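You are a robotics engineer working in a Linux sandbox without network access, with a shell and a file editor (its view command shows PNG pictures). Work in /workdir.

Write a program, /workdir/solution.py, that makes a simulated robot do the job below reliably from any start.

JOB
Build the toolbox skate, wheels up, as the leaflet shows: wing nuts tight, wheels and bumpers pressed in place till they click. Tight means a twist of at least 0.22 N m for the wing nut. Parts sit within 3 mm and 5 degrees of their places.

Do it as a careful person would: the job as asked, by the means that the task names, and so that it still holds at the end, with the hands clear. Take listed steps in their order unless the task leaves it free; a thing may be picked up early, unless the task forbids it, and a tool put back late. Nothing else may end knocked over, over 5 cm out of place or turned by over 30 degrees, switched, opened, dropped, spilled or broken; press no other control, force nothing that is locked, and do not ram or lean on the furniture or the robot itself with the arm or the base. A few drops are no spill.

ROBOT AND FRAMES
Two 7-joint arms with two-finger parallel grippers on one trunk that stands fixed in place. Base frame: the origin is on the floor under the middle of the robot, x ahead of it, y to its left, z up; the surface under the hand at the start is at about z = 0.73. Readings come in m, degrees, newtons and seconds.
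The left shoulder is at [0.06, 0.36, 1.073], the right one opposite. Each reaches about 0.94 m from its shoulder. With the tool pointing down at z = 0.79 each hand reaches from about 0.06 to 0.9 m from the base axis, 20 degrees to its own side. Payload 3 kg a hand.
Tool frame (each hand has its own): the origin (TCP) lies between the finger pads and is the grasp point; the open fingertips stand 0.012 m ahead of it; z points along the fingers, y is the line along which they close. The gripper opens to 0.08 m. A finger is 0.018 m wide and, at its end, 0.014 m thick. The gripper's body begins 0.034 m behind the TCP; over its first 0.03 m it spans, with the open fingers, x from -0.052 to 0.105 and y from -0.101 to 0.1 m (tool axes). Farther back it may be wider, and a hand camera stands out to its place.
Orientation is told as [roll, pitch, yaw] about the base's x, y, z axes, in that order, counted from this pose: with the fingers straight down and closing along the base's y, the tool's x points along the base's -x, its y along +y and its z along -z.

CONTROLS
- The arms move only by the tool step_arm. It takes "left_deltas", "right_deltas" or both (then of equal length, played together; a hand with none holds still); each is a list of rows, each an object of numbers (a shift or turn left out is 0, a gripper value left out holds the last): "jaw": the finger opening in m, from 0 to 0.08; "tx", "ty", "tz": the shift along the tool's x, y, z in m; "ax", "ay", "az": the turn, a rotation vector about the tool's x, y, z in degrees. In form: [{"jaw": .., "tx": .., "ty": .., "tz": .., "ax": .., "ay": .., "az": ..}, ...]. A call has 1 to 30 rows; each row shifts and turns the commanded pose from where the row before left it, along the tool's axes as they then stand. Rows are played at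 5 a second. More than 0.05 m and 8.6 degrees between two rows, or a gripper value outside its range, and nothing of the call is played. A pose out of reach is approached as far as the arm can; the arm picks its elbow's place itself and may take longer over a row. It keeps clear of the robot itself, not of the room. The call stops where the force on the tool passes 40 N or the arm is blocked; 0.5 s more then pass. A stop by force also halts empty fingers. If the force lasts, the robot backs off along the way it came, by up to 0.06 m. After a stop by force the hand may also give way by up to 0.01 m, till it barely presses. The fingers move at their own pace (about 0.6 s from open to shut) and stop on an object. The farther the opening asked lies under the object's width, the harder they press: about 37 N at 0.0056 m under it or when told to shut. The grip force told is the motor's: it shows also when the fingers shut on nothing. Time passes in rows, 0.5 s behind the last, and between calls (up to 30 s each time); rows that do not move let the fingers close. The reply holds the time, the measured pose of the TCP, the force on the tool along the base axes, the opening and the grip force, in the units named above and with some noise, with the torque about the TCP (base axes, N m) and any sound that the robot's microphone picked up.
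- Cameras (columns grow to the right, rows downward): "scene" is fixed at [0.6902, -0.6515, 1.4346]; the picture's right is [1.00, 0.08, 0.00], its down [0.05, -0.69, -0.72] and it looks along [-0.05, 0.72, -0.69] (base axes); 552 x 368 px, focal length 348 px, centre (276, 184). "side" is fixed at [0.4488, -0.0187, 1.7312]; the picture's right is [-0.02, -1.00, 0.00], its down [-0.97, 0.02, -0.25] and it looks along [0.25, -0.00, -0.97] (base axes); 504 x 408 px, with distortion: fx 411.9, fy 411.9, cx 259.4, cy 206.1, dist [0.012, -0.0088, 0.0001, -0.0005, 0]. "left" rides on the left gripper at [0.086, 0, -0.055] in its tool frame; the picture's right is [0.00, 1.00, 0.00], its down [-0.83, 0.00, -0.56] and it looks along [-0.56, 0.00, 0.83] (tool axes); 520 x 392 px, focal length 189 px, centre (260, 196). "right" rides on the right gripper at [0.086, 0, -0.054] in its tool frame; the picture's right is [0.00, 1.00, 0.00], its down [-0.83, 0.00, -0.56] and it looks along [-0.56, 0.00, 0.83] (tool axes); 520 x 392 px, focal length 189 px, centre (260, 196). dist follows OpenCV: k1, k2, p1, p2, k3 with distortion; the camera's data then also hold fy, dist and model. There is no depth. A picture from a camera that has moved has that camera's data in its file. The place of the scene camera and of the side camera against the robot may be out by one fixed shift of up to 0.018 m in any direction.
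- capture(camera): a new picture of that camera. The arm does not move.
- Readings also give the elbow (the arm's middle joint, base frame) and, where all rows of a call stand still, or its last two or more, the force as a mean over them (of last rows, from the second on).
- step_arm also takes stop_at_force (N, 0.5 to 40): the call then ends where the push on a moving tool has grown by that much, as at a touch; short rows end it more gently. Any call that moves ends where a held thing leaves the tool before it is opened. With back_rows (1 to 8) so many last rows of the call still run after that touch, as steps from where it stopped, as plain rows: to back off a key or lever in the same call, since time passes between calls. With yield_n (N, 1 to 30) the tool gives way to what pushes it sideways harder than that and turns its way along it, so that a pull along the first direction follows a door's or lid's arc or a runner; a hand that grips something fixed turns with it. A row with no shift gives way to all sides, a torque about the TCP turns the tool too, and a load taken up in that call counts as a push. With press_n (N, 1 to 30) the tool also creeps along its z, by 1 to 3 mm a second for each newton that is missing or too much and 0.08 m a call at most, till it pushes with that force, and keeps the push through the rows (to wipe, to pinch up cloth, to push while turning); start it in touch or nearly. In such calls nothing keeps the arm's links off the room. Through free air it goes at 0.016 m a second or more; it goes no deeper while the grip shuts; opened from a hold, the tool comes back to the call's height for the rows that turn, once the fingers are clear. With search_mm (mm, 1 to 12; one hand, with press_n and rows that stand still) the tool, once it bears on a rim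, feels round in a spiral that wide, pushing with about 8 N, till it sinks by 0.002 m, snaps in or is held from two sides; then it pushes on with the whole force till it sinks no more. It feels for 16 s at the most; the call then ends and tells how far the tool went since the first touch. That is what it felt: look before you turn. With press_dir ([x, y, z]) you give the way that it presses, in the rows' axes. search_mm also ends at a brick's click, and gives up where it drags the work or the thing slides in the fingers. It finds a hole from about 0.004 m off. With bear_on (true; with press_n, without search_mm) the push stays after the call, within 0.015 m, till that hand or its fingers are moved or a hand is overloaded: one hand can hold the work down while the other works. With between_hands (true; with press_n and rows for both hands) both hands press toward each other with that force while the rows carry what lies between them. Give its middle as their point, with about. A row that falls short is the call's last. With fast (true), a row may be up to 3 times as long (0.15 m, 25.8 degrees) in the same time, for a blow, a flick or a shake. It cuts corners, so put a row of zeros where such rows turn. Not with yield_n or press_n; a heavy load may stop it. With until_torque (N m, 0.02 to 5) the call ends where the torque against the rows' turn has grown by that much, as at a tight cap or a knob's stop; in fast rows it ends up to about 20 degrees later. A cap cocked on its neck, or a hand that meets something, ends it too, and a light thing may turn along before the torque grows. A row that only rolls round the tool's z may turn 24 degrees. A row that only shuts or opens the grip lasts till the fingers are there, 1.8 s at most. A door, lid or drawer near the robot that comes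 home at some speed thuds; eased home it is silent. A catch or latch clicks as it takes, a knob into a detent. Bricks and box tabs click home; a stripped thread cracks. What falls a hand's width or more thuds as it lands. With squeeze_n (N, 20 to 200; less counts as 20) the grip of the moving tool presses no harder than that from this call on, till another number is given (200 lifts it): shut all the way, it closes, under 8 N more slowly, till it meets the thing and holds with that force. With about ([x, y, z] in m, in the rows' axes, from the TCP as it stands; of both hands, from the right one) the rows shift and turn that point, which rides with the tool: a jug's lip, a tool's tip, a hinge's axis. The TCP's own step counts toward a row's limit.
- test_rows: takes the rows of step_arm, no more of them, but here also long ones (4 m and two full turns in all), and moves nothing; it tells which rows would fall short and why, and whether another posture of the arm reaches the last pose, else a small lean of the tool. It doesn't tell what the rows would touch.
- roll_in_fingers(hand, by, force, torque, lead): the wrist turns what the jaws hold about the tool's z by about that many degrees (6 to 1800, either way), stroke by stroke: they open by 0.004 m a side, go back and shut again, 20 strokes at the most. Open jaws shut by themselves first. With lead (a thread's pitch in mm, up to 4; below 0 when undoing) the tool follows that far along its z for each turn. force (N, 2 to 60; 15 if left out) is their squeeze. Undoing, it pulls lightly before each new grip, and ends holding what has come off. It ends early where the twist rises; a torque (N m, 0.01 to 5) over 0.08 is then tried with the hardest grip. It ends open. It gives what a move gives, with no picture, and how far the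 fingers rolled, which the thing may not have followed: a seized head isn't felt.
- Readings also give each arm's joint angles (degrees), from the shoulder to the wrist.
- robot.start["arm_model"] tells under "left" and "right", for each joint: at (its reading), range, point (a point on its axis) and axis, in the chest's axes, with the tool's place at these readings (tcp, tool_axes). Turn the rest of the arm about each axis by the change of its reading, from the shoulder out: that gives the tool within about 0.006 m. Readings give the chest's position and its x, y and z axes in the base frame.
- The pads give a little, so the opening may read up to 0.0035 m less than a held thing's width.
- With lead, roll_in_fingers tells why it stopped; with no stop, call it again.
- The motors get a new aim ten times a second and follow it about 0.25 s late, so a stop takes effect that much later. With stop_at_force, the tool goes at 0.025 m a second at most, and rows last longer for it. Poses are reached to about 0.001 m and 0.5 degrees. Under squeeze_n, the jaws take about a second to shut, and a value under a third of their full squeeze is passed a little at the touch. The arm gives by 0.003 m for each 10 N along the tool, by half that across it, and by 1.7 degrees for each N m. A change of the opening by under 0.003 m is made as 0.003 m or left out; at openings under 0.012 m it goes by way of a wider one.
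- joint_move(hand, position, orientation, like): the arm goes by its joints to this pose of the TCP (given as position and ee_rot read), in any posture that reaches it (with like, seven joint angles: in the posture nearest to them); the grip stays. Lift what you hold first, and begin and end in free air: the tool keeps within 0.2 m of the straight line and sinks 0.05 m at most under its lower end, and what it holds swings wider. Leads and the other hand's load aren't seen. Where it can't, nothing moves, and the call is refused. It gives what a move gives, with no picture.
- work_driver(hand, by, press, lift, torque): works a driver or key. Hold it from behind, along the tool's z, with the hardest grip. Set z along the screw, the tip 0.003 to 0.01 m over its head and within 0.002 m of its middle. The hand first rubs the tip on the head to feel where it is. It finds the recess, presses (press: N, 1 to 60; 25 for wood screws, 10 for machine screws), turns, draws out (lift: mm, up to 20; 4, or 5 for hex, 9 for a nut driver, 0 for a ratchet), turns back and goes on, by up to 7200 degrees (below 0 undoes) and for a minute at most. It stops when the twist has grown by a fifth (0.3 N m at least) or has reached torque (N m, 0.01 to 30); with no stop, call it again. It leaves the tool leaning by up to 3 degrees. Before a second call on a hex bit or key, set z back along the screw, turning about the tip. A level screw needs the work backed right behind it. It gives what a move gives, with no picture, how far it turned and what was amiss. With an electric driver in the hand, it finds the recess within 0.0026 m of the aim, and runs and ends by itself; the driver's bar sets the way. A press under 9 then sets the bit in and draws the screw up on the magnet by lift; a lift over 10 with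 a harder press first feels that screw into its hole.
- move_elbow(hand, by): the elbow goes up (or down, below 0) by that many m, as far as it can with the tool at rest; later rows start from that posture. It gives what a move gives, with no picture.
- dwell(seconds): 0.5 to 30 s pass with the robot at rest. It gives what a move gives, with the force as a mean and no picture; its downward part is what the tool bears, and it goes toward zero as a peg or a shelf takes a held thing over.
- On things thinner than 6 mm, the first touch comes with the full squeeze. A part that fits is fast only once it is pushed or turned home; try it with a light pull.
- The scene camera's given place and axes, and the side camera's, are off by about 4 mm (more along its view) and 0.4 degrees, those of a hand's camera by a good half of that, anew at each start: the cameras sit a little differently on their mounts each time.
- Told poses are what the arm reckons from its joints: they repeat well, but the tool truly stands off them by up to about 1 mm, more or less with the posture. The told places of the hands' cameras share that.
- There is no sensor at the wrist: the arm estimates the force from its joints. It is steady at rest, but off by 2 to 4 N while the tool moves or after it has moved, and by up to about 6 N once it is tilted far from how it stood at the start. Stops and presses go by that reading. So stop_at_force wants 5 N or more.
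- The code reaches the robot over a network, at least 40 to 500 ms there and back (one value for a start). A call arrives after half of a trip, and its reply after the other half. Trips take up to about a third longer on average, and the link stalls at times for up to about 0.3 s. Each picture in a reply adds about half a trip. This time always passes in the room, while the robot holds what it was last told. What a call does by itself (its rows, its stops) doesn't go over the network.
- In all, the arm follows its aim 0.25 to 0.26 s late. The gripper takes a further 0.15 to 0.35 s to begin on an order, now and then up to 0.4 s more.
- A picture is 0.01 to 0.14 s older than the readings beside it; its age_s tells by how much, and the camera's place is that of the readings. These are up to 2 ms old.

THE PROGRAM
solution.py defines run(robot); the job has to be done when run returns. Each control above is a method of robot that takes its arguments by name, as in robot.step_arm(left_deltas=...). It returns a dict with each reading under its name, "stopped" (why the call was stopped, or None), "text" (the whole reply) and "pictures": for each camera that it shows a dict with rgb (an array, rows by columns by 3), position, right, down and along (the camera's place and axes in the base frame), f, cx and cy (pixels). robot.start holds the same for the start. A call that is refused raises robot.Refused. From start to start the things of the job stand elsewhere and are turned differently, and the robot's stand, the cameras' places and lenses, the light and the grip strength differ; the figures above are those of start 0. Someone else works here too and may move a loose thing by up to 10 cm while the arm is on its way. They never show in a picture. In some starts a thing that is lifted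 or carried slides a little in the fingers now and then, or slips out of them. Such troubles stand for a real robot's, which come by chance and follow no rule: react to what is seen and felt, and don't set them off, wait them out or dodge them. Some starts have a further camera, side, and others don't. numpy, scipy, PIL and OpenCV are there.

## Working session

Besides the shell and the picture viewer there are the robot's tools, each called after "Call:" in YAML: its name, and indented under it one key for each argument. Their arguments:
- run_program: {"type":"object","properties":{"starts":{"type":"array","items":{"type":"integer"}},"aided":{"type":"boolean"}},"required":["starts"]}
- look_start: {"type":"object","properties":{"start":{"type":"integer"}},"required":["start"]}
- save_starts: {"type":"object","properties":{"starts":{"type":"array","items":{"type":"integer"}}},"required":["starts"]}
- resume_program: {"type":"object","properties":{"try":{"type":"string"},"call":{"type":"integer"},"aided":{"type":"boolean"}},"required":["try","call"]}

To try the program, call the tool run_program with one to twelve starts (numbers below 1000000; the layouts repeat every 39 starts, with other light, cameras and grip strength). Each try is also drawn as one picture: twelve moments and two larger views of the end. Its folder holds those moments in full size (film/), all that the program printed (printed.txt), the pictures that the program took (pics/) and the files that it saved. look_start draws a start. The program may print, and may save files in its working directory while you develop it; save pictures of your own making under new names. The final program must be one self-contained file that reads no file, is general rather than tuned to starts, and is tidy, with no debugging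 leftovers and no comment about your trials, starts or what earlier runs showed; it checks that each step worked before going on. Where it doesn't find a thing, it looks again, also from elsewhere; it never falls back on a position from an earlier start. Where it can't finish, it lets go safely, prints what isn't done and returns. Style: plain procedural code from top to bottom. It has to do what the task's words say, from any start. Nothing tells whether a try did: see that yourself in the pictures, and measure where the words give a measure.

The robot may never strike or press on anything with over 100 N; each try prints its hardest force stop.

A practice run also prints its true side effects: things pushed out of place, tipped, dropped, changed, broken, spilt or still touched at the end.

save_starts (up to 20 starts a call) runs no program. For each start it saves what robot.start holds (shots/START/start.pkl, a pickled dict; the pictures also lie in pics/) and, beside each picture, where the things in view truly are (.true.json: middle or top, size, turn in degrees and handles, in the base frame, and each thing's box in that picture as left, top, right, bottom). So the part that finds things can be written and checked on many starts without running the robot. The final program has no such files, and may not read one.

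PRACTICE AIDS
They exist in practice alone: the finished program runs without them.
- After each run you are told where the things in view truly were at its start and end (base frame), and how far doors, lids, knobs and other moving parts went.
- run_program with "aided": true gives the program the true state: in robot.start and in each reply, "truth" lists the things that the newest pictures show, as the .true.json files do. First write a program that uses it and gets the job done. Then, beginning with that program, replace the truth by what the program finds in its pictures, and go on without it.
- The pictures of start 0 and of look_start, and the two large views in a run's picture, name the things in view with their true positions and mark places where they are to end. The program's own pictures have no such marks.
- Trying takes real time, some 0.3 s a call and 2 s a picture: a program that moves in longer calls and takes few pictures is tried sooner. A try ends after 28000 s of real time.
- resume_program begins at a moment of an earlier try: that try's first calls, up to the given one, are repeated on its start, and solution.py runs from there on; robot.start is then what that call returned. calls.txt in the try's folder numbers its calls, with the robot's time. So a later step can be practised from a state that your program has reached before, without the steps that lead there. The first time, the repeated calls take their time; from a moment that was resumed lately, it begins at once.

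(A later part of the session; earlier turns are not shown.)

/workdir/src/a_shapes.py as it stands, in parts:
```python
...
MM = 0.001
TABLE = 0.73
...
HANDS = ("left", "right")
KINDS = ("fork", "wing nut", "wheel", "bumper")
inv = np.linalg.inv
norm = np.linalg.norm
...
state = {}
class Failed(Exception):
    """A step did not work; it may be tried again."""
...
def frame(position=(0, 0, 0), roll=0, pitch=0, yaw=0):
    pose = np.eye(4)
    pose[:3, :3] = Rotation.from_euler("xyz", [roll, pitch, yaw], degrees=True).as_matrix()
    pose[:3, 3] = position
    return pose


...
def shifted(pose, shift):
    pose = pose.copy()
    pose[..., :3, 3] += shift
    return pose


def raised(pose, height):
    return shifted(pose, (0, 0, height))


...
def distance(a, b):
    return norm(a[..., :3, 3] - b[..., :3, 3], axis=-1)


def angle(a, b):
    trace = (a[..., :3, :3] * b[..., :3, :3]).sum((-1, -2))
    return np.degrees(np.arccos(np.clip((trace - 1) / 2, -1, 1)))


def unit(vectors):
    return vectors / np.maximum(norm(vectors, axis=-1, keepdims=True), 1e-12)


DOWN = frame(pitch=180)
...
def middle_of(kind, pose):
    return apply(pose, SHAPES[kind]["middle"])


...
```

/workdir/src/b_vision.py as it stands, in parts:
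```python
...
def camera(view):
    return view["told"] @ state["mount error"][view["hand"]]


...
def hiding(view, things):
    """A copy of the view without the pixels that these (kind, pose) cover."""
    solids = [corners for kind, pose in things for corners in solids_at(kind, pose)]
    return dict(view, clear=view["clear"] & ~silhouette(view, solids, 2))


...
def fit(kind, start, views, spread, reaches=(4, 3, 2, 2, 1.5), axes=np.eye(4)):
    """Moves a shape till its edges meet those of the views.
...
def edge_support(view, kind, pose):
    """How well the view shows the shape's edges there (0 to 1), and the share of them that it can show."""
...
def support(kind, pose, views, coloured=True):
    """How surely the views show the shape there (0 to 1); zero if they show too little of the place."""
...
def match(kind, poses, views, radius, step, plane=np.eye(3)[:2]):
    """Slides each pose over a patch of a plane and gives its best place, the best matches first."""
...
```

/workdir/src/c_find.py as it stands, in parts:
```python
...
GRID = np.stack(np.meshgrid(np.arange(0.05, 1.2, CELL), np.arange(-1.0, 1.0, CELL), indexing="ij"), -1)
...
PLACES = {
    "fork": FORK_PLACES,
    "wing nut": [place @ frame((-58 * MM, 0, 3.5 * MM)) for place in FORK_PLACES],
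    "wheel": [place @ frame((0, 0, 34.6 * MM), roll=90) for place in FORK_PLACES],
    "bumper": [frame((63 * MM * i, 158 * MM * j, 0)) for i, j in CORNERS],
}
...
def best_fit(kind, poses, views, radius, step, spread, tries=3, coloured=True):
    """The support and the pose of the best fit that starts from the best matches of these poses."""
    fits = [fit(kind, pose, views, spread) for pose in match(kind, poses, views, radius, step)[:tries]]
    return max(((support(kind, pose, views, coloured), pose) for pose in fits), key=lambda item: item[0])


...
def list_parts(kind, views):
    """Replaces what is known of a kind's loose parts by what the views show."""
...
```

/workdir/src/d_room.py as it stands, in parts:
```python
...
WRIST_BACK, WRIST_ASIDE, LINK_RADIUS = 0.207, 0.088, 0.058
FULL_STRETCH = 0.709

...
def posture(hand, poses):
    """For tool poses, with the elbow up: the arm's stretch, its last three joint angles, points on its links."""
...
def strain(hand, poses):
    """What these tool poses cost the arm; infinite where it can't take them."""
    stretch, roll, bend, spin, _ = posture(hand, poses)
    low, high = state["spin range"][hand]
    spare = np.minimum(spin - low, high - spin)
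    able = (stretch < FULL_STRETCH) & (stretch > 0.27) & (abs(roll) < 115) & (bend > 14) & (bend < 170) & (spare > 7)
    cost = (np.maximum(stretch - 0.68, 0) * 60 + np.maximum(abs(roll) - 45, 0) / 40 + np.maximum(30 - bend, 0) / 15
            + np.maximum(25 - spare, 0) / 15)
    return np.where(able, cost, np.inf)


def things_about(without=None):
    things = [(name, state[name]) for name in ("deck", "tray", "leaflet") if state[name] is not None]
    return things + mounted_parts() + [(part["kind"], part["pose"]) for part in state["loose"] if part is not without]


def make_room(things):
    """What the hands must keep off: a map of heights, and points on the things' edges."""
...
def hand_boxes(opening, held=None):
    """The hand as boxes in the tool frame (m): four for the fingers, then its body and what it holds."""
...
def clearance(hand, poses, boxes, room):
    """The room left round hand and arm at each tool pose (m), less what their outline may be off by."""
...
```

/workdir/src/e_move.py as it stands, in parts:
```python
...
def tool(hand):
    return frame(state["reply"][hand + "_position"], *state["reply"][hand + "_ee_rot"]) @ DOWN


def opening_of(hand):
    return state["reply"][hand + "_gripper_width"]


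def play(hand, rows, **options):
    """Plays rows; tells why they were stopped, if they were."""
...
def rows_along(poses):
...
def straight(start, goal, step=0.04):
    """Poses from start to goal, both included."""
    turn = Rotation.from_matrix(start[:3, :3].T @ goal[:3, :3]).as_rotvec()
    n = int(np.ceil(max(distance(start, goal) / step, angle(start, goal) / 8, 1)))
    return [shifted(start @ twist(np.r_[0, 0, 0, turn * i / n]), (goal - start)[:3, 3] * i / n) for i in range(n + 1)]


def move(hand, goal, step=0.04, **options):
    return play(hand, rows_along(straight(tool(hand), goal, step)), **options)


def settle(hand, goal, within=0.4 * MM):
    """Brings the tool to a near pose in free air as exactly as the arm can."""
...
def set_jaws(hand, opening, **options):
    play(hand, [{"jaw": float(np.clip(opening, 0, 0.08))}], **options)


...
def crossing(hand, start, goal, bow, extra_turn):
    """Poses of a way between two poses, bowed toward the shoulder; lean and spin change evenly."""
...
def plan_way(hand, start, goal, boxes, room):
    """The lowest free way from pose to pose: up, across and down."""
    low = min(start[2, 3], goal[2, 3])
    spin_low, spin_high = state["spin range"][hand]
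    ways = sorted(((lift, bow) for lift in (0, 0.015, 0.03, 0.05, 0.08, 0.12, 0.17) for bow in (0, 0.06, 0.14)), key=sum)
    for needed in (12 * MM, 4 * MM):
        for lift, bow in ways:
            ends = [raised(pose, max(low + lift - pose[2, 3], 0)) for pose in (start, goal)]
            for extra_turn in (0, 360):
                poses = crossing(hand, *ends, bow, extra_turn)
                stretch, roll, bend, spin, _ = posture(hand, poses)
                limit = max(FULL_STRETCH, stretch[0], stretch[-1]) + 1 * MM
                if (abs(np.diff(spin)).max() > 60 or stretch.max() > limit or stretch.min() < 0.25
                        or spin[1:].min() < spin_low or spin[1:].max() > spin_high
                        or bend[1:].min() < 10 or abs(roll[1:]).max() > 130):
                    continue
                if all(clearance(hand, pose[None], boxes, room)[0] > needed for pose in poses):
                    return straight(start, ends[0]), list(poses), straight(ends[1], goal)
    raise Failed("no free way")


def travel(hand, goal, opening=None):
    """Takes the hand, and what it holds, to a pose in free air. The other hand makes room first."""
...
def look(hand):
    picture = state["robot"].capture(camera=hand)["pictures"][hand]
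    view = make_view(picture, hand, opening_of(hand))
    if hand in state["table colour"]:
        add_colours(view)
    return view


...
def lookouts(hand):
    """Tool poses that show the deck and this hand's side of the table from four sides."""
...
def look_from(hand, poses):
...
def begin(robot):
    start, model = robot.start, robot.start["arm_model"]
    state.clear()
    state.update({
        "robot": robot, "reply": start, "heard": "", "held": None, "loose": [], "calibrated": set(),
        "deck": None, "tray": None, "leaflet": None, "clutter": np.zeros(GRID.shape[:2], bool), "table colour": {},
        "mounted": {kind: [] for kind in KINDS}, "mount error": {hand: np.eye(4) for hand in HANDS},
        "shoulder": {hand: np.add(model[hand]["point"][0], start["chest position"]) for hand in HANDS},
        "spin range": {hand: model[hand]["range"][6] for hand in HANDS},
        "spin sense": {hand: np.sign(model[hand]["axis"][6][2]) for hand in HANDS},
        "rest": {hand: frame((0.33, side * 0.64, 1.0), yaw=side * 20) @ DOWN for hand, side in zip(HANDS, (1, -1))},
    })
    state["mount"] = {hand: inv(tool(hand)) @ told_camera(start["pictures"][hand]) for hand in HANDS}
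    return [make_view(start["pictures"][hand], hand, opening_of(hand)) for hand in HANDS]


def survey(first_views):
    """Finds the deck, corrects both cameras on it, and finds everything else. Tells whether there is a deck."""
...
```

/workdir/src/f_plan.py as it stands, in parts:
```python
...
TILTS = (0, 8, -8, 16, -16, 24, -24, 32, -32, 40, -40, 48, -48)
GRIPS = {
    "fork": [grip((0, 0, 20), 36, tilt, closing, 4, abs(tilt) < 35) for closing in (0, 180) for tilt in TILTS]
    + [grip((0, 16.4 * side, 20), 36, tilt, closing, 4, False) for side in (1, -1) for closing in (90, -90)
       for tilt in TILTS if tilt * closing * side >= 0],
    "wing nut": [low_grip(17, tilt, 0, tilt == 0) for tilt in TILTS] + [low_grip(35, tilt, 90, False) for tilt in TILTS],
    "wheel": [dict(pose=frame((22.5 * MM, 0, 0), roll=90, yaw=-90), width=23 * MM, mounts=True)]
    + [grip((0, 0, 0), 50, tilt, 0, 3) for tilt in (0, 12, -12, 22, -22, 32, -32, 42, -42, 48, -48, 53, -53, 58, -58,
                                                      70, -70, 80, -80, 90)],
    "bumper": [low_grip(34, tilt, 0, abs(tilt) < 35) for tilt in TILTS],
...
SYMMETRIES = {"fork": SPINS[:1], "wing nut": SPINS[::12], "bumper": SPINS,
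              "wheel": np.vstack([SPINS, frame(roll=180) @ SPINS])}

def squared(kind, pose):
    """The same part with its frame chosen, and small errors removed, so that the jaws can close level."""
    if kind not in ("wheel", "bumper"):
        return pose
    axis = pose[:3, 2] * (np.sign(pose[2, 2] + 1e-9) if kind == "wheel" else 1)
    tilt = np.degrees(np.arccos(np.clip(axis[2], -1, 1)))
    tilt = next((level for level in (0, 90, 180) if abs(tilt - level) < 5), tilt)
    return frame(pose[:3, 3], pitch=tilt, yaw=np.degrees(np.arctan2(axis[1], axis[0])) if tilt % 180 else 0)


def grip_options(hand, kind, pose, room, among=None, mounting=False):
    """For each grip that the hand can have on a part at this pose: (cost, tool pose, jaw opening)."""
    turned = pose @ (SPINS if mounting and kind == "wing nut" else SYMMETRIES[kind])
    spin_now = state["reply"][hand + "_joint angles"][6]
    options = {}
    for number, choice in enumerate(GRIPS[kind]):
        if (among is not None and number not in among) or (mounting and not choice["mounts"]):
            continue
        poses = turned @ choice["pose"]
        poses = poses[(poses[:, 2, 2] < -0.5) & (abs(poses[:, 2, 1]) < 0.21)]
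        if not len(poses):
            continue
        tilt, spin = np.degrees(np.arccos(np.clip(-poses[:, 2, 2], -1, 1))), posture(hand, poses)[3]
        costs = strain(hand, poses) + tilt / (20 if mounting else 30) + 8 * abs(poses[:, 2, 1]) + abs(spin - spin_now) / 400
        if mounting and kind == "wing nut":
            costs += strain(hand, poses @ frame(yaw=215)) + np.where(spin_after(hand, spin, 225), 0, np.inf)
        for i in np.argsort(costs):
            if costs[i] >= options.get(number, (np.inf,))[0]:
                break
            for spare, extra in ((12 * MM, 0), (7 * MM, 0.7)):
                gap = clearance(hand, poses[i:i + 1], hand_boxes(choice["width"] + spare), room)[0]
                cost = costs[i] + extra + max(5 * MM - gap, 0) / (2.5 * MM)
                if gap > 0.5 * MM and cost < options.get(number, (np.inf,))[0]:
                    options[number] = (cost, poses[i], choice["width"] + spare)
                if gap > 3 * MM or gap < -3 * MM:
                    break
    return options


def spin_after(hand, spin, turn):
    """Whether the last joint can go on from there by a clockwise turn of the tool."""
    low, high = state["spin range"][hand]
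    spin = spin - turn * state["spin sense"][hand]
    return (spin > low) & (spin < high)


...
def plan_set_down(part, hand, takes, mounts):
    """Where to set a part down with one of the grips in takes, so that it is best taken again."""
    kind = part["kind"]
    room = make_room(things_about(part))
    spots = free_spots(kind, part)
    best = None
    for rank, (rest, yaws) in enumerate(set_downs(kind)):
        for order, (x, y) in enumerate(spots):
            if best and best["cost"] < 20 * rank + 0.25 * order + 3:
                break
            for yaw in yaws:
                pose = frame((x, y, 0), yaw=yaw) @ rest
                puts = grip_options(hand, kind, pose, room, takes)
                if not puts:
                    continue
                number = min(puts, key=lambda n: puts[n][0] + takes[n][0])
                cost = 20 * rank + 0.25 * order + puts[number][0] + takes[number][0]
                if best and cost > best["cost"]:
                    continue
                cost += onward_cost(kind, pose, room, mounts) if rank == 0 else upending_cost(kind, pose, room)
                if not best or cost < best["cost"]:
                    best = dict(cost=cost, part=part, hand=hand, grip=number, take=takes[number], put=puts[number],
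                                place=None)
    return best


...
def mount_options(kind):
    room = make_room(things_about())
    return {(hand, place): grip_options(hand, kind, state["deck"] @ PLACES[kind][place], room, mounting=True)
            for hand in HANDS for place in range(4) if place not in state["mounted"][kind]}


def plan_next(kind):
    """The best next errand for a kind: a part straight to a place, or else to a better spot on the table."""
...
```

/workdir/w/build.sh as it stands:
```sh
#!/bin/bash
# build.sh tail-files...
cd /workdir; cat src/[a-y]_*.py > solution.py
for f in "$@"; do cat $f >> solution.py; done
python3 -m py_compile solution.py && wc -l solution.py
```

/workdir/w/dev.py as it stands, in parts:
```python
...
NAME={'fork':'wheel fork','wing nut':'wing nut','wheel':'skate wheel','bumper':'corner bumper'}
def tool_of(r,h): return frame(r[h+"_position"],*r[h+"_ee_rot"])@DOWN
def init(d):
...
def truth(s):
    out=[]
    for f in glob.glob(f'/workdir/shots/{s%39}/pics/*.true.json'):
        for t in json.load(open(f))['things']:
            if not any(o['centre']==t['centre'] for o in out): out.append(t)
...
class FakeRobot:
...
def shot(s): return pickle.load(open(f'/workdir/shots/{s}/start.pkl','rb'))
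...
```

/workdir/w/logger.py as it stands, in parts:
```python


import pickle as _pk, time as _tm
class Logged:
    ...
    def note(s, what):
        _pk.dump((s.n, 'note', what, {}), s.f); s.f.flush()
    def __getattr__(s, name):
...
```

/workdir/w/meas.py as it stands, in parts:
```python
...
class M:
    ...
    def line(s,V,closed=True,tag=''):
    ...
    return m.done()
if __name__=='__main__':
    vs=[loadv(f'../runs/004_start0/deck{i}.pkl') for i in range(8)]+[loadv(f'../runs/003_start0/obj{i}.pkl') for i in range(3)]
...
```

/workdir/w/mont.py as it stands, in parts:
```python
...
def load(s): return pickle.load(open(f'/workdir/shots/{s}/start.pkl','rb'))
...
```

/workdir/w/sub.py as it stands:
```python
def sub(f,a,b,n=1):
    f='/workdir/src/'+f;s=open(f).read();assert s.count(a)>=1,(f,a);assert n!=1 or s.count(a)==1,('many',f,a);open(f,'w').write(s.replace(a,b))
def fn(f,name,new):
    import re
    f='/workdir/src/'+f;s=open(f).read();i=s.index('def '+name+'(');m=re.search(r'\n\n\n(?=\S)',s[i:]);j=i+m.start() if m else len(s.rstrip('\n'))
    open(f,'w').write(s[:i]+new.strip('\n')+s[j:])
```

```bash
cd /workdir/src; cat > g_handle.py <<'E'


# ---------------------------------------------------------------- taking and setting down

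def note(*words):
    pass


def nearby(point, without=None, within=0.25):
    """The parts near a point, which may hide what lies behind them."""
    parts = [thing for thing in things_about(without) if thing[0] in KINDS]
    return [(kind, pose) for kind, pose in parts if norm(middle_of(kind, pose) - point) < within]


def in_front(view, kind, pose, without=None):
    """A copy of the view without the parts that stand between the camera and this one."""
    eye, middle = camera(view)[:3, 3], middle_of(kind, pose)
    return hiding(view, [(other, at) for other, at in nearby(middle, without)
                         if 0.015 < norm(middle_of(other, at) - middle)
                         and norm(middle_of(other, at) - eye) < norm(middle - eye)])


def refind(part, view):
    """Fits a loose part afresh in a near view. Tells whether it is still about where it was."""
    kind, pose = part["kind"], part["pose"]
    view = in_front(view, kind, pose, part)
    spread = (4, 4, 0.7, 4, 4, 4) if kind == "wheel" else (4, 4, 0.3, 0.3, 0.3, 6)
    pivot = frame(middle_of(kind, pose))
    turned = [pivot @ frame(yaw=yaw) @ inv(pivot) @ pose for yaw in ([0] if kind == "bumper" else range(-12, 13, 4))]
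    score, pose = best_fit(kind, turned, [view], 8, 1, spread, 2)
    note("refind", kind, score, (middle_of(kind, pose) - middle_of(kind, part["pose"])) / MM, angle(pose, part["pose"]))
    if score < 0.42:
        return False
    part.update(pose=pose, score=score)
    return True


def holding(hand, width):
    """Whether the jaws press on a thing of about this width."""
    return width - 7 * MM < opening_of(hand) < width + 4 * MM and state["reply"][hand + "_finger_force"] > 1.5


def take(plan):
    """Hovers over the part, looks at it once more, and grips it."""
    hand, part, (_, pose, opening) = plan["hand"], plan["part"], plan["take"]
    kind, choice = part["kind"], GRIPS[part["kind"]][plan["grip"]]
    travel(hand, raised(pose, 0.05), opening)
    play(hand, [{}])
    if not refind(part, look(hand)):
        raise Failed(f"the {kind} is not where it was seen")
    room = make_room(things_about(part))
    poses = squared(kind, part["pose"]) @ SYMMETRIES[kind] @ choice["pose"]
    poses = poses[(angle(poses, pose) < 25) & (abs(poses[:, 2, 1]) < 0.23)]
    poses = poses[np.argsort(angle(poses, pose) + 100 * abs(poses[:, 2, 1]))]
    poses = poses[(clearance(hand, poses, hand_boxes(opening), room) > -0.5 * MM) & (posture(hand, poses)[0] < 0.714)]
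    if not len(poses):
        return False
    pose = poses[0]
    settle(hand, raised(pose, 0.04), 1.2 * MM)
    if move(hand, pose, 0.005, stop_at_force=10) and distance(tool(hand), pose) > 2 * MM:
        raise Failed(f"the fingers met something over the {kind}")
    settle(hand, pose, 0.7 * MM)
    on_part = inv(part["pose"]) @ tool(hand)
    set_jaws(hand, SOFT_GRIP if kind == "bumper" else 0)
    note("grip", kind, opening_of(hand), state["reply"][hand + "_finger_force"])
    if not holding(hand, choice["width"]):
        set_jaws(hand, opening)
        raise Failed(f"the jaws missed the {kind}")
    nominal = inv(squared(kind, part["pose"])) @ pose
    in_hand = inv(inv(squared(kind, part["pose"])) @ part["pose"] @ on_part)
    in_hand[1, 3] = inv(nominal)[1, 3]
    state["loose"] = [other for other in state["loose"] if other is not part]
    state["held"] = dict(hand=hand, kind=kind, width=choice["width"], opening=opening, part=part,
                         grip=nominal @ frame(inv(nominal)[:3, 3] - in_hand[:3, 3]))
    return True


def measure_grip(view):
    """Measures how the held part sits in the fingers, since it may have slid."""
    held = state["held"]
    kind, at = held["kind"], view["tool"]
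    expected = at @ inv(held["grip"])
    if not holding(held["hand"], held["width"]):
        raise Failed(f"the {kind} has left the fingers")
    roll = 12 if kind == "wing nut" else 0.3
    pose = fit(kind, expected, [view], (2, 1, 0.5, 0.3, 0.7, roll), (5, 4, 3, 2, 1.5), at)
    score = support(kind, pose, [view])
    tilted = [at @ frame(pitch=pitch) @ inv(held["grip"]) for pitch in range(-24, 25, 6)]
    slid = [fit(kind, start, [view], (3, 1, 3, 0.3, 6, roll), (5, 4, 3, 2, 1.5), at)
            for start in [pose] + match(kind, tilted, [view], 12, 1, at[:3, ::2][:, :2].T)[:3]]
    other_score, other = max(((support(kind, other, [view]), other) for other in slid), key=lambda item: item[0])
    show = lambda p: np.r_[(inv(at) @ p - inv(at) @ expected)[:3, 3] / MM, Rotation.from_matrix(
        (inv(at) @ p @ inv(expected) @ at)[:3, :3]).as_rotvec(degrees=True)]
    note("in hand", kind, score, show(pose), other_score, show(other))
    if other_score > score + 0.06:
        score, pose = other_score, other
    if score > 0.35:
        held["grip"] = inv(pose) @ at
    return score > 0.35


def aligned(kind, target, near):
    """The tool pose, nearest to a planned one, that brings the held part to the target."""
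    grip_pose = state["held"]["grip"]
    if kind == "fork":
        return target @ grip_pose
    flips = [np.eye(4), frame(roll=180)] if kind == "wheel" else [np.eye(4)]
    poses = np.array([target @ flip @ frame(yaw=yaw) for flip in flips for yaw in np.arange(0, 360, 0.5)]) @ grip_pose
    return poses[angle(poses, near).argmin()]


def let_go(hand):
    opening = state["held"]["opening"]
    state["held"] = None
    set_jaws(hand, opening)


def lower(hand, goal, beyond, force, step=1 * MM):
    """Goes down toward a pose, and a little beyond, till it bears. Tells how far over the pose it then is."""
    move(hand, raised(goal, -beyond), step, stop_at_force=force)
    if state["held"] and not holding(hand, state["held"]["width"]):
        raise Failed("the part has left the fingers")
    return tool(hand)[2, 3] - goal[2, 3]


def set_down(plan):
    hand, held = plan["hand"], state["held"]
    kind, target = held["kind"], plan["target"]
    travel(hand, raised(aligned(kind, target, plan["put"][1]), 0.025))
    play(hand, [{}])
    measure_grip(look(hand))
    goal = aligned(kind, target, plan["put"][1])
    settle(hand, raised(goal, 5 * MM), 1 * MM)
    over = lower(hand, goal, 5 * MM, 5, 0.6 * MM)
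    note("set down", kind, over / MM)
    held["part"].update(pose=target)
    state["loose"].append(held["part"])
    held["opening"] = plan["put"][2]
    let_go(hand)


# ---------------------------------------------------------------- mounting

SOFT_GRIP = 32.3 * MM
THREAD_PITCH = 1.25 * MM
ENTRY = {"fork": 13.5 * MM, "wing nut": 10 * MM, "wheel": 12.5 * MM, "bumper": 12.3 * MM}


def deck_seen(view):
    """The deck as it lies against this hand here; the arm's own small errors change with its posture."""
    things = nearby(view["tool"][:3, 3], within=0.4)
    if state["held"]:
        things.append((state["held"]["kind"], view["tool"] @ inv(state["held"]["grip"])))
    view = hiding(view, things)
    deck = fit("deck", state["deck"], [view], (2, 2, 0.4, 0.05, 0.05, 0.2))
    if edge_support(view, "deck", deck)[0] < 0.35:
        deck = best_fit("deck", [state["deck"] @ frame(yaw=yaw) for yaw in range(-6, 7, 2)], [view], 20, 2,
                        (4, 4, 0.4, 0.05, 0.05, 2), 2, False)[1]
        deck = state["deck"] = deck if edge_support(view, "deck", deck)[0] > 0.5 else state["deck"]
    note("deck", edge_support(view, "deck", deck), (inv(state["deck"]) @ deck)[:3, 3] / MM)
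    return deck


def aim(plan):
    """Hovers over the place and sights part and deck. Gives the tool's pose with the part seated."""
    hand, kind = plan["hand"], state["held"]["kind"]
    hover = 0.04 if kind == "wheel" else ENTRY[kind] + 0.012
    goal = aligned(kind, state["deck"] @ PLACES[kind][plan["place"]], plan["put"][1])
    if distance(tool(hand), goal) > hover + 0.01:
        travel(hand, raised(goal, hover))
    for _ in range(3):
        settle(hand, raised(goal, hover), 1 * MM)
        view = look(hand)
        measure_grip(view)
        before, goal = goal, aligned(kind, deck_seen(view) @ PLACES[kind][plan["place"]], plan["put"][1])
        room = make_room(things_about())
        if clearance(hand, goal[None], hand_boxes(state["held"]["width"]), room)[0] < -2.5 * MM:
            return None
        if distance(before, goal) < 2.5 * MM and angle(before, goal) < 3:
            break
    settle(hand, raised(goal, hover if kind == "wheel" else ENTRY[kind] + 4 * MM))
    return goal


def feel_in(hand, goal, force=10):
    """Feels round for the hole from where the part bears. Gives the goal as that has shifted it."""
    down = tool(hand)[2, :3] * -1
    play(hand, [{}], press_n=force, search_mm=3, press_dir=[float(value) for value in down])
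    note("search", (tool(hand) - goal)[:3, 3] / MM, state["reply"]["text"][-200:])
    return shifted(goal, (tool(hand) - goal)[:3, 3] * (1, 1, 0))


def seat_fork(hand, goal):
    over = lower(hand, goal, 4 * MM, 9, 2 * MM)
    note("fork over", over / MM)
    for _ in range(2):
        if over > 2 * MM:
            goal = feel_in(hand, goal)
            over = tool(hand)[2, 3] - goal[2, 3]
    return over < 2 * MM


def press_home(hand, goal):
    """Pushes a wheel or a bumper over its catch. Tells whether it clicked or sits at its depth."""
    state["heard"] = ""
    for force in (22, 31):
        over = lower(hand, goal, 18 * MM, force, 1.5 * MM)
        note("press", force, over / MM, state["heard"], state["reply"][hand + "_force"])
        if state["heard"]:
            break
    return bool(state["heard"]) or over < 0.5 * MM


def seat_wheel(hand, goal):
    over = lower(hand, goal, 0, 8, 3 * MM)
    note("wheel over", over / MM)
    if over > 8 * MM:
        return False
    return press_home(hand, goal)


def seat_bumper(hand, goal):
    over = lower(hand, goal, 0, 11, 1.5 * MM)
    note("bumper over", over / MM)
    if over > 7 * MM:
        goal = feel_in(hand, goal, 12)
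        if tool(hand)[2, 3] - goal[2, 3] > 7 * MM:
            return False
    set_jaws(hand, 0)
    return press_home(hand, goal)


def turned_about(pose, centre, degrees):
    """The pose turned clockwise, as seen from above, about a vertical line."""
    return frame(centre, yaw=-degrees) @ frame(-centre) @ pose


def start_thread(hand, goal):
    """Sets the nut on its stud and gives it half a turn. Tells whether a light pull then finds it caught."""
    over = lower(hand, goal, -5 * MM, 6)
    note("nut over", over / MM)
    if over > 9.3 * MM:
        feel_in(hand, goal, 8)
    start = tool(hand)
    stud = (start @ inv(state["held"]["grip"]))[:3, 3]
    stopped = play(hand, rows_along([turned_about(start, stud, a) for a in np.linspace(0, 200, 25)]), press_n=6)
    low = tool(hand)
    note("nut turned", stopped, (low[2, 3] - goal[2, 3]) / MM, state["reply"][hand + "_force"])
    pulled = move(hand, raised(low, 8 * MM), 1 * MM, stop_at_force=13)
    rise = tool(hand)[2, 3] - low[2, 3]
    note("nut pulled", pulled, rise / MM, state["reply"][hand + "_force"])
    if pulled and rise < 4 * MM:
        return (start[:3, 3] + (stud - start[:3, 3]) * (1, 1, 0)) * (1, 1, 0) + (0, 0, goal[2, 3]), low
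    return None


def twist_felt(hand):
    return state["reply"][hand + "_torque"][2]


def tighten(hand, centre, turned):
    """Runs a started nut down in half turns. Tells the twist that it finally resisted with (N m)."""
    yaw = np.degrees(np.arctan2(-turned[1, 0], -turned[0, 0]))
    height = min(turned[2, 3] - centre[2] + 0.5 * MM, 8 * MM)
    for stroke in range(22):
        note("stroke", stroke, height / MM, twist_felt(hand), opening_of(hand))
        play(hand, [{"jaw": 0.043}] + [{"az": -22.5}] * 8)
        yaw += 180
        height = max(height - THREAD_PITCH / 2, 0.7 * MM)
        pose = frame(centre + (0, 0, height), yaw=yaw) @ DOWN
        pace = 22.5 if height > 1.9 * MM else 12
        rows = rows_along(straight(tool(hand), pose)) + [{"jaw": 0}]
        play(hand, rows)
        if not holding(hand, 17 * MM):
            return 0
        rest = twist_felt(hand)
        stopped = play(hand, [{"az": pace}] * round(180 / pace), until_torque=0.35)
        yaw -= 180
        if stopped:
            for _ in range(6):
                play(hand, [{}] * 3)
                note("tight", twist_felt(hand) - rest, stopped)
                if twist_felt(hand) - rest > 0.45:
                    return twist_felt(hand) - rest
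                play(hand, [{"az": 3}] * 3)
            yaw = np.degrees(np.arctan2(-tool(hand)[1, 0], -tool(hand)[0, 0]))
            if not spin_after(hand, state["reply"][hand + "_joint angles"][6], -185):
                play(hand, [{"jaw": 0.043}] + [{"az": 22.5}] * 8)
                yaw -= 180
    return 0


def seat_nut(hand, goal):
    caught = start_thread(hand, goal)
    if not caught:
        return False
    state["held"]["opening"] = 0.043
    twist_held = tighten(hand, *caught)
    state["twist"] = twist_held
    return True


def mount(plan):
    """Brings the held part to its place, seats it, lets go and checks it in a picture."""
    hand, kind, part = plan["hand"], state["held"]["kind"], state["held"]["part"]
    seat = {"fork": seat_fork, "wing nut": seat_nut, "wheel": seat_wheel, "bumper": seat_bumper}[kind]
    for attempt in range(3):
        goal = aim(plan)
        if goal is None:
            break
        if seat(hand, goal):
            pose = tool(hand) @ inv(state["held"]["grip"])
            state["held"]["opening"] = max(plan["put"][2], 0.043 * (kind == "wing nut"))
            let_go(hand)
            state["mounted"][kind].append(plan["place"])
            move(hand, raised(tool(hand), 0.045))
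            play(hand, [{}])
            check_seat(kind, plan["place"], pose, look(hand))
            return
        move(hand, raised(goal, 0.03))
    part["failures"] += 1
    raise Failed(f"the {kind} did not go in")


def check_seat(kind, place, felt, view):
    target = deck_seen(view) @ PLACES[kind][place]
    if kind == "wing nut":
        target = target @ frame(yaw=np.degrees(np.arctan2(felt[1, 0], felt[0, 0])))
    view = in_front(view, kind, target)
    pose = fit(kind, target, [view], (1.5, 1.5, 2, 2, 2, 15 if kind == "wing nut" else 2))
    note("seat", kind, support(kind, pose, [view], False), (pose - target)[:3, 3] / MM, angle(pose, target))
E
cat > h_run.py <<'E'


# ---------------------------------------------------------------- the job

def look_again(kind):
    """Looks over the table for a kind's loose parts."""
    views = []
    for hand in sorted(HANDS, key=lambda hand: distance(tool(hand), state["rest"][hand]) < 0.05):
        views += look_from(hand, lookouts(hand)[:2])
    list_parts(kind, views)


def recover(kind):
    """After a failed step: gets the hands free and finds the parts again."""
    held = state["held"]
    if held and holding(held["hand"], held["width"]):
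        hand = held["hand"]
        takes = {held["number"]: (0, None, None)}
        plan = plan_set_down(held["part"], hand, takes, mount_options(held["kind"]))
        set_down(plan)
    elif held:
        let_go(held["hand"])
    look_again(kind)


def run(robot):
    if not survey(begin(robot)):
        print("Not done: the deck was not found.")
        return
    for kind in KINDS:
        for _ in range(24):
            if len(state["mounted"][kind]) == 4:
                break
            try:
                plan = plan_next(kind)
                if plan is None:
                    raise Failed(f"no {kind} in reach")
                note("PLAN", kind, plan["hand"], plan["place"], plan["grip"], plan["cost"], plan["part"]["pose"][:3, 3])
                if take(plan):
                    set_down(plan) if plan["place"] is None else mount(plan)
            except Failed as trouble:
                note("FAILED", trouble)
                recover(kind)
    for hand in HANDS:
        travel(hand, state["rest"][hand])
E
PYTHONPATH=../w python3 - <<'E'
from sub import *
sub('f_plan.py','''                                place=None)''','''                                place=None, target=pose)''')
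sub('g_handle.py','opening=opening, part=part,','opening=opening, part=part, number=plan["grip"],')
E
cd ../w; cat > t8.py <<'E'
exec(open('dev.py').read())
FX={**pickle.load(open('fixed0.pkl','rb')),**pickle.load(open('fixed1.pkl','rb'))}
def true_pose(k,t,tray):
    c=np.array(t['centre'])
    if k=='fork': return frame((c[0],c[1],TABLE),yaw=t['yaw']+90)@frame((.026,0,0))
    if k=='wheel':
        if t['tilt']<20: return frame(c,pitch=90,yaw=t['yaw'])
        return frame(c,pitch=90-t['tilt'],yaw=t['yaw'])
    return frame((c[0],c[1],TABLE),yaw=t['yaw'])
def setup(s):
    begin(FakeRobot(shot(s)));D,T,_=FX[s];state['reply']=dict(state['reply'])
    if s==3: T=D@frame((.160,.015,-.008),yaw=-10.1)
    state.update(deck=D,tray=T,leaflet=D@frame((.222 if s==5 else .236,0,-.002),pitch=-60))
    d=GRID-D[:2,3];state['table']=(d[...,0]>-.35)&(d[...,0]<.4)&(d[...,1]<.44)&(d[...,1]>-.75)
    for k in KINDS:
        for t in truth(s):
            if t['name']==NAME[k]: state['loose'].append(dict(kind=k,pose=true_pose(k,t,T),score=.8,failures=0))
    state['clutter']=state['table']&(d[...,1]<-.47)&(d[...,0]>-.1)
def put(h,P):
    e=Rotation.from_matrix((P@inv(DOWN))[:3,:3]).as_euler('xyz',degrees=True)
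    state['reply'][h+'_position']=P[:3,3];state['reply'][h+'_ee_rot']=e;state['reply'][h+'_joint angles']=[0]*6+[posture(h,P[None])[3][0]]
def way(h,goal,op,held=None):
    o=HANDS[h=='left'];r=''
    for hh,g,bx in ((o,state['rest'][o],hand_boxes(.05)),(h,goal,hand_boxes(op,held))):
        if distance(tool(hh),g)>.001:
            try: plan_way(hh,tool(hh),g,bx,make_room(things_about()))
            except Failed: r+='!way'+('P' if hh==o else '')
            put(hh,g)
    return r
if __name__=='__main__':
  for s in map(int,sys.argv[1:]):
    setup(s);t0=time.time();out=[]
    for k in KINDS:
        o=[]
        for it in range(14):
            if len(state['mounted'][k])==4: break
            p=plan_next(k)
            if p is None: o.append('NONE'+str([q['pose'][:3,3].round(3).tolist() for q in state['loose'] if q['kind']==k]));state['loose']=[q for q in state['loose'] if q['kind']!=k];state['mounted'][k]=[0,1,2,3];break
            h=p['hand'];w=way(h,raised(p['take'][1],.05),p['take'][2]);put(h,p['take'][1])
            state['loose']=[q for q in state['loose'] if q is not p['part']]
            held=dict(kind=k,grip=inv(squared(k,p['part']['pose']))@p['take'][1])
            w+=way(h,raised(p['put'][1],.04 if k=='wheel' and p['place'] is not None else .025),GRIPS[k][p['grip']]['width'],held)
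            if p['place'] is None: p['part']['pose']=p['target'];state['loose'].append(p['part']);put(h,p['put'][1])
            else: state['mounted'][k].append(p['place']);put(h,raised(p['put'][1],.045))
            o.append(h[0].upper()+(str(p['place']) if p['place'] is not None else '_' if k!='wheel' or abs(p['target'][2,2])>.5 else '^')+('(%.0f)'%max(p['take'][0],p['put'][0]) if max(p['take'][0],p['put'][0])>3.5 else '')+w)
        out.append(' '.join(o))
    print(s,' | '.join(out),'%.0fs'%(time.time()-t0),flush=True)
E
python3 -c "
exec(open('dev.py').read())
for s in (0,3,5,31): print([(t['centre'],t['yaw'],t['tilt']) for t in truth(s) if 'skate' in t['name']])"
python3 t8.py 0 1 2 > o0 2>&1 & python3 t8.py 3 4 5 > o1 2>&1; wait; cat o0 o1
```

```text
[([0.786, 0.222, 0.75], 73.0, 90), ([0.819, 0.072, 0.76], -89.0, 4), ([0.829, -0.137, 0.75], -110.0, 90), ([0.821, -0.068, 0.76], -89.0, 4)]
[([0.805, 0.25, 0.75], 2.0, 90), ([0.857, 0.155, 0.749], 79.0, 113), ([0.855, -0.007, 0.756], -1.0, 90), ([0.621, -0.265, 0.75], -19.0, 90)]
[([0.734, 0.149, 0.76], -89.0, 4), ([0.734, 0.079, 0.76], -89.0, 4), ([0.735, -0.075, 0.756], 123.0, 90), ([0.747, 0.27, 0.75], -47.0, 90)]
[([0.829, 0.218, 0.76], -102.0, 4), ([0.828, 0.3, 0.75], 178.0, 90), ([0.835, -0.04, 0.75], -113.0, 90), ([0.82, -0.11, 0.75], 25.0, 90)]
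0 R2 L0 L3 L1 | L1 L0 R2 R_ R3 | R1 L3 L^ R2 R^ L0 | L0 R1 R2 L3 28s
1 R1 L3 L0 L2 | L3 R1 R0 R2 | L3(6)!way L^ L0 L^ R1!way R^ R2 | R1 R2 L3 R0 54s
2 L0 L2 L3 L_ R1 | R2 R0 R1 R_ R3 | L3(6)!way R^!wayP R1 R2(6)!way R^ R0 | R1 L0 R2 R3 38s
3 R2 L0 L3 L_(4) R1 | L0 R1 R_ R2 R_ R3 | R2(6)!way L3(6)!wayP!way NONE[[0.857, 0.155, 0.749], [0.855, -0.007, 0.756]] | L0 R1 R3 R2 27s
4 L0 L2 L3 L1 | L3 R1 R2 R0 | R3 L0 R2(6)!way R^ R1 | R1 L0!way R2 R3 33s
5 R2 L0 L1 L3 | R2 R0 R1 R_ R3 | L0 L3 L^ R1!wayP!way R2(6)!way | L0!wayP!way R2 R1 R3 37s
```

```bash
cd /workdir/w; PYTHONPATH=. python3 - <<'E'
from sub import *
sub('f_plan.py','''    + [grip((0, 0, 0), 50, tilt, 0, 3) for tilt in (0, 12, -12, 22, -22, 32, -32, 42, -42, 48, -48, 53, -53, 58, -58,
                                                      70, -70, 80, -80, 90)],''','''    + [grip((0, 0, 0), 50, tilt, 0, 3, abs(tilt) > 75) for tilt in TILTS + (53, -53, 58, -58, 68, -68, 80, -80, 90)],''')
sub('d_room.py','FULL_STRETCH = 0.709','FULL_STRETCH = 0.716')
sub('d_room.py','np.maximum(stretch - 0.68, 0) * 60','(np.maximum(stretch - 0.68, 0) / 0.02) ** 2')
sub('g_handle.py','(posture(hand, poses)[0] < 0.714)','(posture(hand, poses)[0] < FULL_STRETCH + 1 * MM)')
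E
cat > t9.py <<'E'
exec(open('t8.py').read().split("if __name__")[0])
setup(3)
for k in KINDS[:2]: state['mounted'][k]=[0,1,2,3]
state['loose']=[q for q in state['loose'] if q['kind'] in KINDS[2:]]
for part in state['loose'][:4]:
  room=make_room(things_about(part));print(part['pose'][:3,3])
  for h in HANDS:
    o=grip_options(h,'wheel',squared('wheel',part['pose']),room)
    print('  ',h,{(TILTS+(53,-53,58,-58,68,-68,80,-80,90))[n-1] if n else 's':round(float(v[0]),1) for n,v in o.items()})
part=state['loose'][1];room=make_room(things_about(part))
for n,g in enumerate(GRIPS['wheel']):
    P=squared('wheel',part['pose'])@SYMMETRIES['wheel']@g['pose'];P=P[(P[:,2,2]<-.5)&(abs(P[:,2,1])<.21)]
    if len(P):
        P=P[np.isfinite(strain('left',P))]
        if len(P): print(n,np.degrees(np.arccos(-P[:,2,2])).round(),posture('left',P)[0].round(3),(clearance('left',P,hand_boxes(.057),room)*1000).round(1))
E
python3 t9.py
```

```text
[0.805 0.25  0.75 ]
   left {0: 0.0, 8: 0.4, -8: 0.3, 16: 0.7, -16: 0.6, 24: 0.9, -24: 1.0, 32: 1.2, -32: 1.4, 40: 1.5, 48: 2.1, 53: 2.9}
   right {}
[0.857 0.155 0.749]
   left {40: 4.5, -40: 4.5, 48: 5.2, -48: 5.3, 53: 5.7, -53: 5.9}
   right {}
[ 0.855 -0.007  0.756]
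   left {32: 4.9, 40: 4.9}
   right {32: 4.5, -32: 4.3, 40: 4.3, 48: 5.4, 53: 6.7}
[ 0.621 -0.265  0.75 ]
   left {16: 3.6, -16: 3.2, 24: 2.0, -24: 1.6, 32: 2.1, -32: 1.9, 40: 2.6, 48: 4.7}
   right {0: 0.4, 8: 0.3, -8: 0.6, 16: 0.5, -16: 0.9, 24: 0.8, -24: 1.2, 32: 1.1, -32: 1.4, 40: 1.3, 48: 1.6, 53: 2.1}
7 [12.] [0.708] [-2.7]
9 [16.] [0.697] [-2.7]
10 [19. 23.] [0.714 0.69 ] [ 5.4 -3. ]
11 [19. 23.] [0.714 0.69 ] [ 5.4 -5.4]
12 [26. 30.] [0.712 0.687] [ 3.  -6.1]
13 [26. 30.] [0.712 0.687] [  3.  -17.8]
14 [31. 34.] [0.712 0.687] [ 2.1 -7.5]
15 [31. 34.] [0.712 0.687] [  2.1 -26.6]
16 [36. 39.] [0.713 0.688] [-1.2 -8.4]
17 [36. 39.] [0.713 0.688] [ -1.2 -35.2]
18 [49.] [0.69] [-8.9]
19 [49.] [0.69] [-54.]
```

```bash
cd /workdir/w; PYTHONPATH=. python3 - <<'E'
from sub import *
sub('f_plan.py','(abs(poses[:, 2, 1]) < 0.21)]','(abs(poses[:, 2, 1]) < 0.35)]')
sub('f_plan.py','''                gap = clearance(hand, poses[i:i + 1], hand_boxes(choice["width"] + spare), room)[0]
''','''                way_in = [backed(poses[i], back) for back in ((0, 0.015, 0.03) if abs(poses[i, 2, 1]) > 0.05 else (0,))]
                gap = clearance(hand, np.array(way_in), hand_boxes(choice["width"] + spare), room).min()
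''')
sub('f_plan.py','''def squared(kind, pose):''','''def backed(pose, by):
    """The tool's pose on its way in: higher, with the pads staying in their planes."""
    return shifted(pose, unit((0, 0, 1) - pose[:3, 1] * pose[2, 1]) * by)


def squared(kind, pose):''')
sub('g_handle.py','travel(hand, raised(pose, 0.05), opening)','travel(hand, backed(pose, 0.05), opening)')
sub('g_handle.py','settle(hand, raised(pose, 0.04), 1.2 * MM)','settle(hand, backed(pose, 0.045), 1.2 * MM)')
sub('g_handle.py','(abs(poses[:, 2, 1]) < 0.23)]','(abs(poses[:, 2, 1]) < 0.38)]')
sub('g_handle.py','np.argsort(angle(poses, pose) + 100 * abs(poses[:, 2, 1]))','np.argsort(angle(poses, pose) + 30 * abs(poses[:, 2, 1]))')
fn('f_plan.py','plan_next','''
def plan_among(parts, mounts):
    """The best errand with one of these parts: straight to a place, or else to a better spot on the table."""
    direct, indirect = [], []
    for part in parts:
        room = make_room(things_about(part))
        for hand in HANDS:
            takes = grip_options(hand, part["kind"], squared(part["kind"], part["pose"]), room)
            extra = (3 * part["failures"] + 20 * max(0.4 - part["score"], 0)
                     + 0.5 * (distance(tool(hand), state["rest"][hand]) < 0.05))
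            if takes:
                indirect.append((min(option[0] for option in takes.values()) + extra, extra, part, hand, takes))
            for (own, place), puts in mounts.items():
                sole = not mounts[HANDS[hand == "left"], place]
                direct += [dict(cost=takes[n][0] + puts[n][0] + extra - 1.5 * sole, part=part, hand=hand, grip=n,
                                take=takes[n], put=puts[n], place=place) for n in puts if own == hand and n in takes]
    best = min(direct, key=lambda plan: plan["cost"], default=None)
    for least, extra, part, hand, takes in sorted(indirect, key=lambda item: item[0])[:3]:
        if not best or best["cost"] > least + 5:
            plan = plan_set_down(part, hand, takes, mounts)
            if plan and (not best or plan["cost"] + extra + 3 < best["cost"]):
                best = dict(plan, cost=plan["cost"] + extra + 3)
    return best


def plan_next(kind):
    """The next errand for a kind. Far parts come first, while the arms can still reach low over the deck."""
    mounts = mount_options(kind)
    parts = [part for part in state["loose"] if part["kind"] == kind]
    far = [part for part in parts if part["failures"] == 0
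           and all(norm((part["pose"][:3, 3] - state["shoulder"][hand])[:2]) > 0.81 for hand in HANDS)]
    return plan_among(far, mounts) or plan_among(parts, mounts)
''')
E
cat >> t8.py <<'E'
E
python3 - <<'E'
s=open('/workdir/w/t8.py').read()
s=s.replace("except Failed: r+='!way'+('P' if hh==o else '')","""except Failed:
                r+='!way'+('P' if hh==o else '')
                for ex in (0,360):
                    P=crossing(hh,raised(tool(hh),.05),raised(g,.03),0,ex);st,ro,be,sp,_=posture(hh,P)
                    print('   ',ex,'stretch',st.min().round(3),st.max().round(3),'roll',abs(ro).max().round(),'bend',be.min().round(),'spin',sp[[0,-1]].round(),sp.min().round(),sp.max().round(),abs(np.diff(sp)).max().round(),'gap',(clearance(hh,P,bx,make_room(things_about())).min()*1000).round())""")
open('/workdir/w/t8.py','w').write(s)
E
python3 t8.py 1 2 4 > o0 2>&1 & python3 t8.py 3 5 6 > o1 2>&1; wait; cat o0 o1
```

```text
    0 stretch 0.235 0.476 roll 0.0 bend 29.0 spin [-26.  22.] -26.0 22.0 5.0 gap 52.0
    360 stretch 0.235 0.476 roll 0.0 bend 29.0 spin [-26.  22.] -223.0 127.0 349.0 gap 52.0
1 R1 L3 L0 L2 | L3 R1 R0 R2 | R^ R2 R^ R0 L^ L3 L^ R1!way | R1 L3 R2 R0 75s
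2 L_ L0 L2 L3 L1 | R2 R0 R1 R_ R3 | R^ R1 L^ R2 R^ R3 R^ R0 | R1 L0 R2 R3 48s
    0 stretch 0.247 0.64 roll 7.0 bend 38.0 spin [-26. -30.] -30.0 -5.0 4.0 gap 69.0
    360 stretch 0.247 0.64 roll 7.0 bend 38.0 spin [-26. -30.] -219.0 129.0 348.0 gap 69.0
4 L0 L2 L3 L1 | L1 R3 R2 R0 | R3 L0 L^ L2 R^ R1 | R1 L0!way R2 L3 33s
3 L_(4) R2 R3 L0 L1(4) | L2 R1 R_ R3 R_ L0 | L^(5) R^(4) R1 L0 L^ R3 R^ R2 | R1 L0 R2 R3 50s
    0 stretch 0.229 0.533 roll 41.0 bend 43.0 spin [-18. -26.] -26.0 10.0 6.0 gap 20.0
    360 stretch 0.229 0.533 roll 41.0 bend 43.0 spin [-18. -26.] -216.0 131.0 347.0 gap 20.0
    0 stretch 0.236 0.473 roll 0.0 bend 29.0 spin [-26. -39.] -39.0 -21.0 4.0 gap 52.0
    360 stretch 0.236 0.473 roll 0.0 bend 29.0 spin [-26. -39.] -223.0 126.0 349.0 gap 52.0
    0 stretch 0.229 0.533 roll 41.0 bend 43.0 spin [-18. -26.] -26.0 10.0 6.0 gap 20.0
    360 stretch 0.229 0.533 roll 41.0 bend 43.0 spin [-18. -26.] -216.0 131.0 347.0 gap 20.0
    0 stretch 0.236 0.473 roll 0.0 bend 29.0 spin [-26. -39.] -39.0 -21.0 4.0 gap 52.0
    360 stretch 0.236 0.473 roll 0.0 bend 29.0 spin [-26. -39.] -223.0 126.0 349.0 gap 52.0
    0 stretch 0.229 0.6 roll 6.0 bend 37.0 spin [-26. -26.] -26.0 -2.0 4.0 gap 69.0
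    360 stretch 0.229 0.6 roll 6.0 bend 37.0 spin [-26. -26.] -219.0 129.0 348.0 gap 69.0
5 R2 L0 L1 L3 | R2 R0 R1 R_ R3 | L0 L3 L^ R1!wayP!way L^(4) R2!wayP!way | L0!way R2 R1 R3 44s
    0 stretch 0.248 0.683 roll 0.0 bend 35.0 spin [-26.   2.] -26.0 13.0 4.0 gap 49.0
    360 stretch 0.248 0.683 roll 0.0 bend 35.0 spin [-26.   2.] -224.0 124.0 348.0 gap 49.0
    0 stretch 0.237 0.532 roll 8.0 bend 35.0 spin [-26. -31.] -31.0 -11.0 4.0 gap 69.0
    360 stretch 0.237 0.532 roll 8.0 bend 35.0 spin [-26. -31.] -215.0 133.0 348.0 gap 69.0
6 L3 R2!way L0 L1 | R_ R1 L0 R2 R3 | R1 R^ R3 L^ L0 L^ R2 | R1 L0!way R2 R3 47s
```

```bash
cd /workdir/w; PYTHONPATH=. python3 - <<'E'
from sub import *
sub('e_move.py','frame((0.33, side * 0.64, 1.0), yaw=side * 20)','frame((0.42, side * 0.66, 0.98), yaw=side * 10)')
sub('e_move.py','''    ways = sorted(((lift, bow) for lift in (0, 0.015, 0.03, 0.05, 0.08, 0.12, 0.17) for bow in (0, 0.06, 0.14)), key=sum)''','''    ways = sorted(((lift, bow) for lift in (0, 0.015, 0.03, 0.05, 0.08, 0.12, 0.17) for bow in (0, 0.06, -0.07, 0.14)),
                  key=lambda way: way[0] + abs(way[1]))''')
sub('e_move.py','stretch.min() < 0.25','stretch.min() < 0.235')
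E
cat > tail.py <<'E'


def note(*words):
    def f(w):
        if isinstance(w, (float, np.floating)): return '%.2f' % w
        if isinstance(w, (np.ndarray, tuple, list)) and len(w) and isinstance(w[0], (float, np.floating)):
            return '[' + ' '.join(('%.3f' if abs(np.array(w)).max() < 1 and words[0] == 'PLAN' else '%.1f') % x for x in w) + ']'
        return str(w).replace('\n', ' ')[:70]
    print('%d %.0fs' % (state['robot'].n, state['reply']['time_s']), *map(f, words), file=state['robot'].txt, flush=True)
    if words[0] == 'PLAN':
        state['robot'].note({k: v for k, v in state.items() if k not in ('robot', 'reply', 'bare')})


_run = run
def run(robot):
    robot = Logged(robot); robot.txt = open('notes.txt', 'w')
    _run(robot)
    print({k: len(v) for k, v in state['mounted'].items()})
E
python3 - <<'E'
s=open('/workdir/w/logger.py').read()
s=s.replace("_pk.dump((s.n, 'note', what, {}), s.f)","_pk.dump((s.n, 'note', _zl.compress(_pk.dumps(what)), {}), s.f)").replace("time as _tm","zlib as _zl")
open('/workdir/w/logger.py','w').write(s)
E
./build.sh w/logger.py w/tail.py
```

```text
1552 solution.py
```

Call:
run_program:
  starts: [0]

```text
start 0: the program crashed; ended at 1497 s after 730 calls; force stops 0; side effects: none; picture: runs/010_start0/film.png
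truly, at the start (base frame, m): wheel fork middle [0.817, 0.33, 0.751], turned 14.0 degrees; wheel fork middle [0.508, 0.025, 0.751], turned -15.0 degrees; wheel fork middle [0.571, 0.301, 0.751], turned 173.0 degrees; wheel fork middle [0.653, 0.303, 0.751], turned 26.0 degrees; wing nut middle [0.529, -0.132, 0.739], turned -15.0 degrees; wing nut middle [0.891, -0.244, 0.739], turned 138.0 degrees; wing nut middle [0.499, -0.08, 0.739], turned -167.0 degrees; wing nut middle [0.756, -0.184, 0.739], turned 133.0 degrees; skate wheel middle [0.786, 0.222, 0.75], turned 73.0 degrees; skate wheel middle [0.819, 0.072, 0.76], turned -89.0 degrees; skate wheel middle [0.829, -0.137, 0.75], turned -110.0 degrees; skate wheel middle [0.821, -0.068, 0.76], turned -89.0 degrees; corner bumper middle [0.728, -0.335, 0.737], turned -17.0 degrees; corner bumper middle [0.425, -0.099, 0.737], turned 170.0 degrees; corner bumper middle [0.543, -0.222, 0.737], turned 166.0 degrees; corner bumper middle [0.793, -0.243, 0.737], turned -131.0 degrees
truly, at the end (base frame, m): wheel fork middle [0.684, -0.05, 0.759], turned 180.0 degrees; wheel fork middle [0.603, 0.125, 0.759], turned 0.0 degrees; wheel fork middle [0.603, -0.049, 0.759], turned 180.0 degrees; wheel fork middle [0.678, 0.17, 0.765], turned 5.0 degrees; wing nut middle [0.596, -0.036, 0.751], turned 7.0 degrees; wing nut middle [0.457, 0.032, 0.739], turned -45.0 degrees; wing nut middle [0.685, 0.093, 0.758], turned -85.0 degrees; wing nut middle [0.756, -0.184, 0.739], turned 133.0 degrees; skate wheel middle [0.786, 0.222, 0.75], turned 73.0 degrees; skate wheel middle [0.819, 0.072, 0.76], turned -89.0 degrees; skate wheel middle [0.829, -0.137, 0.75], turned -110.0 degrees; skate wheel middle [0.821, -0.068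, 0.76], turned -89.0 degrees; corner bumper middle [0.728, -0.335, 0.737], turned -17.0 degrees; corner bumper middle [0.425, -0.099, 0.737], turned 170.0 degrees; corner bumper middle [0.543, -0.222, 0.737], turned 166.0 degrees; corner bumper middle [0.793, -0.243, 0.737], turned -131.0 degrees
Traceback (most recent call last):
  File "solution.py", line 1551, in run
    _run(robot)
    ~~~~^^^^^^^
  File "solution.py", line 1517, in run
    travel(hand, state["rest"][hand])
    ~~~~~~^^^^^^^^^^^^^^^^^^^^^^^^^^^
  File "solution.py", line 882, in travel
    raise Failed("the arm fell short")
<run_path>.Failed: the arm fell short
```

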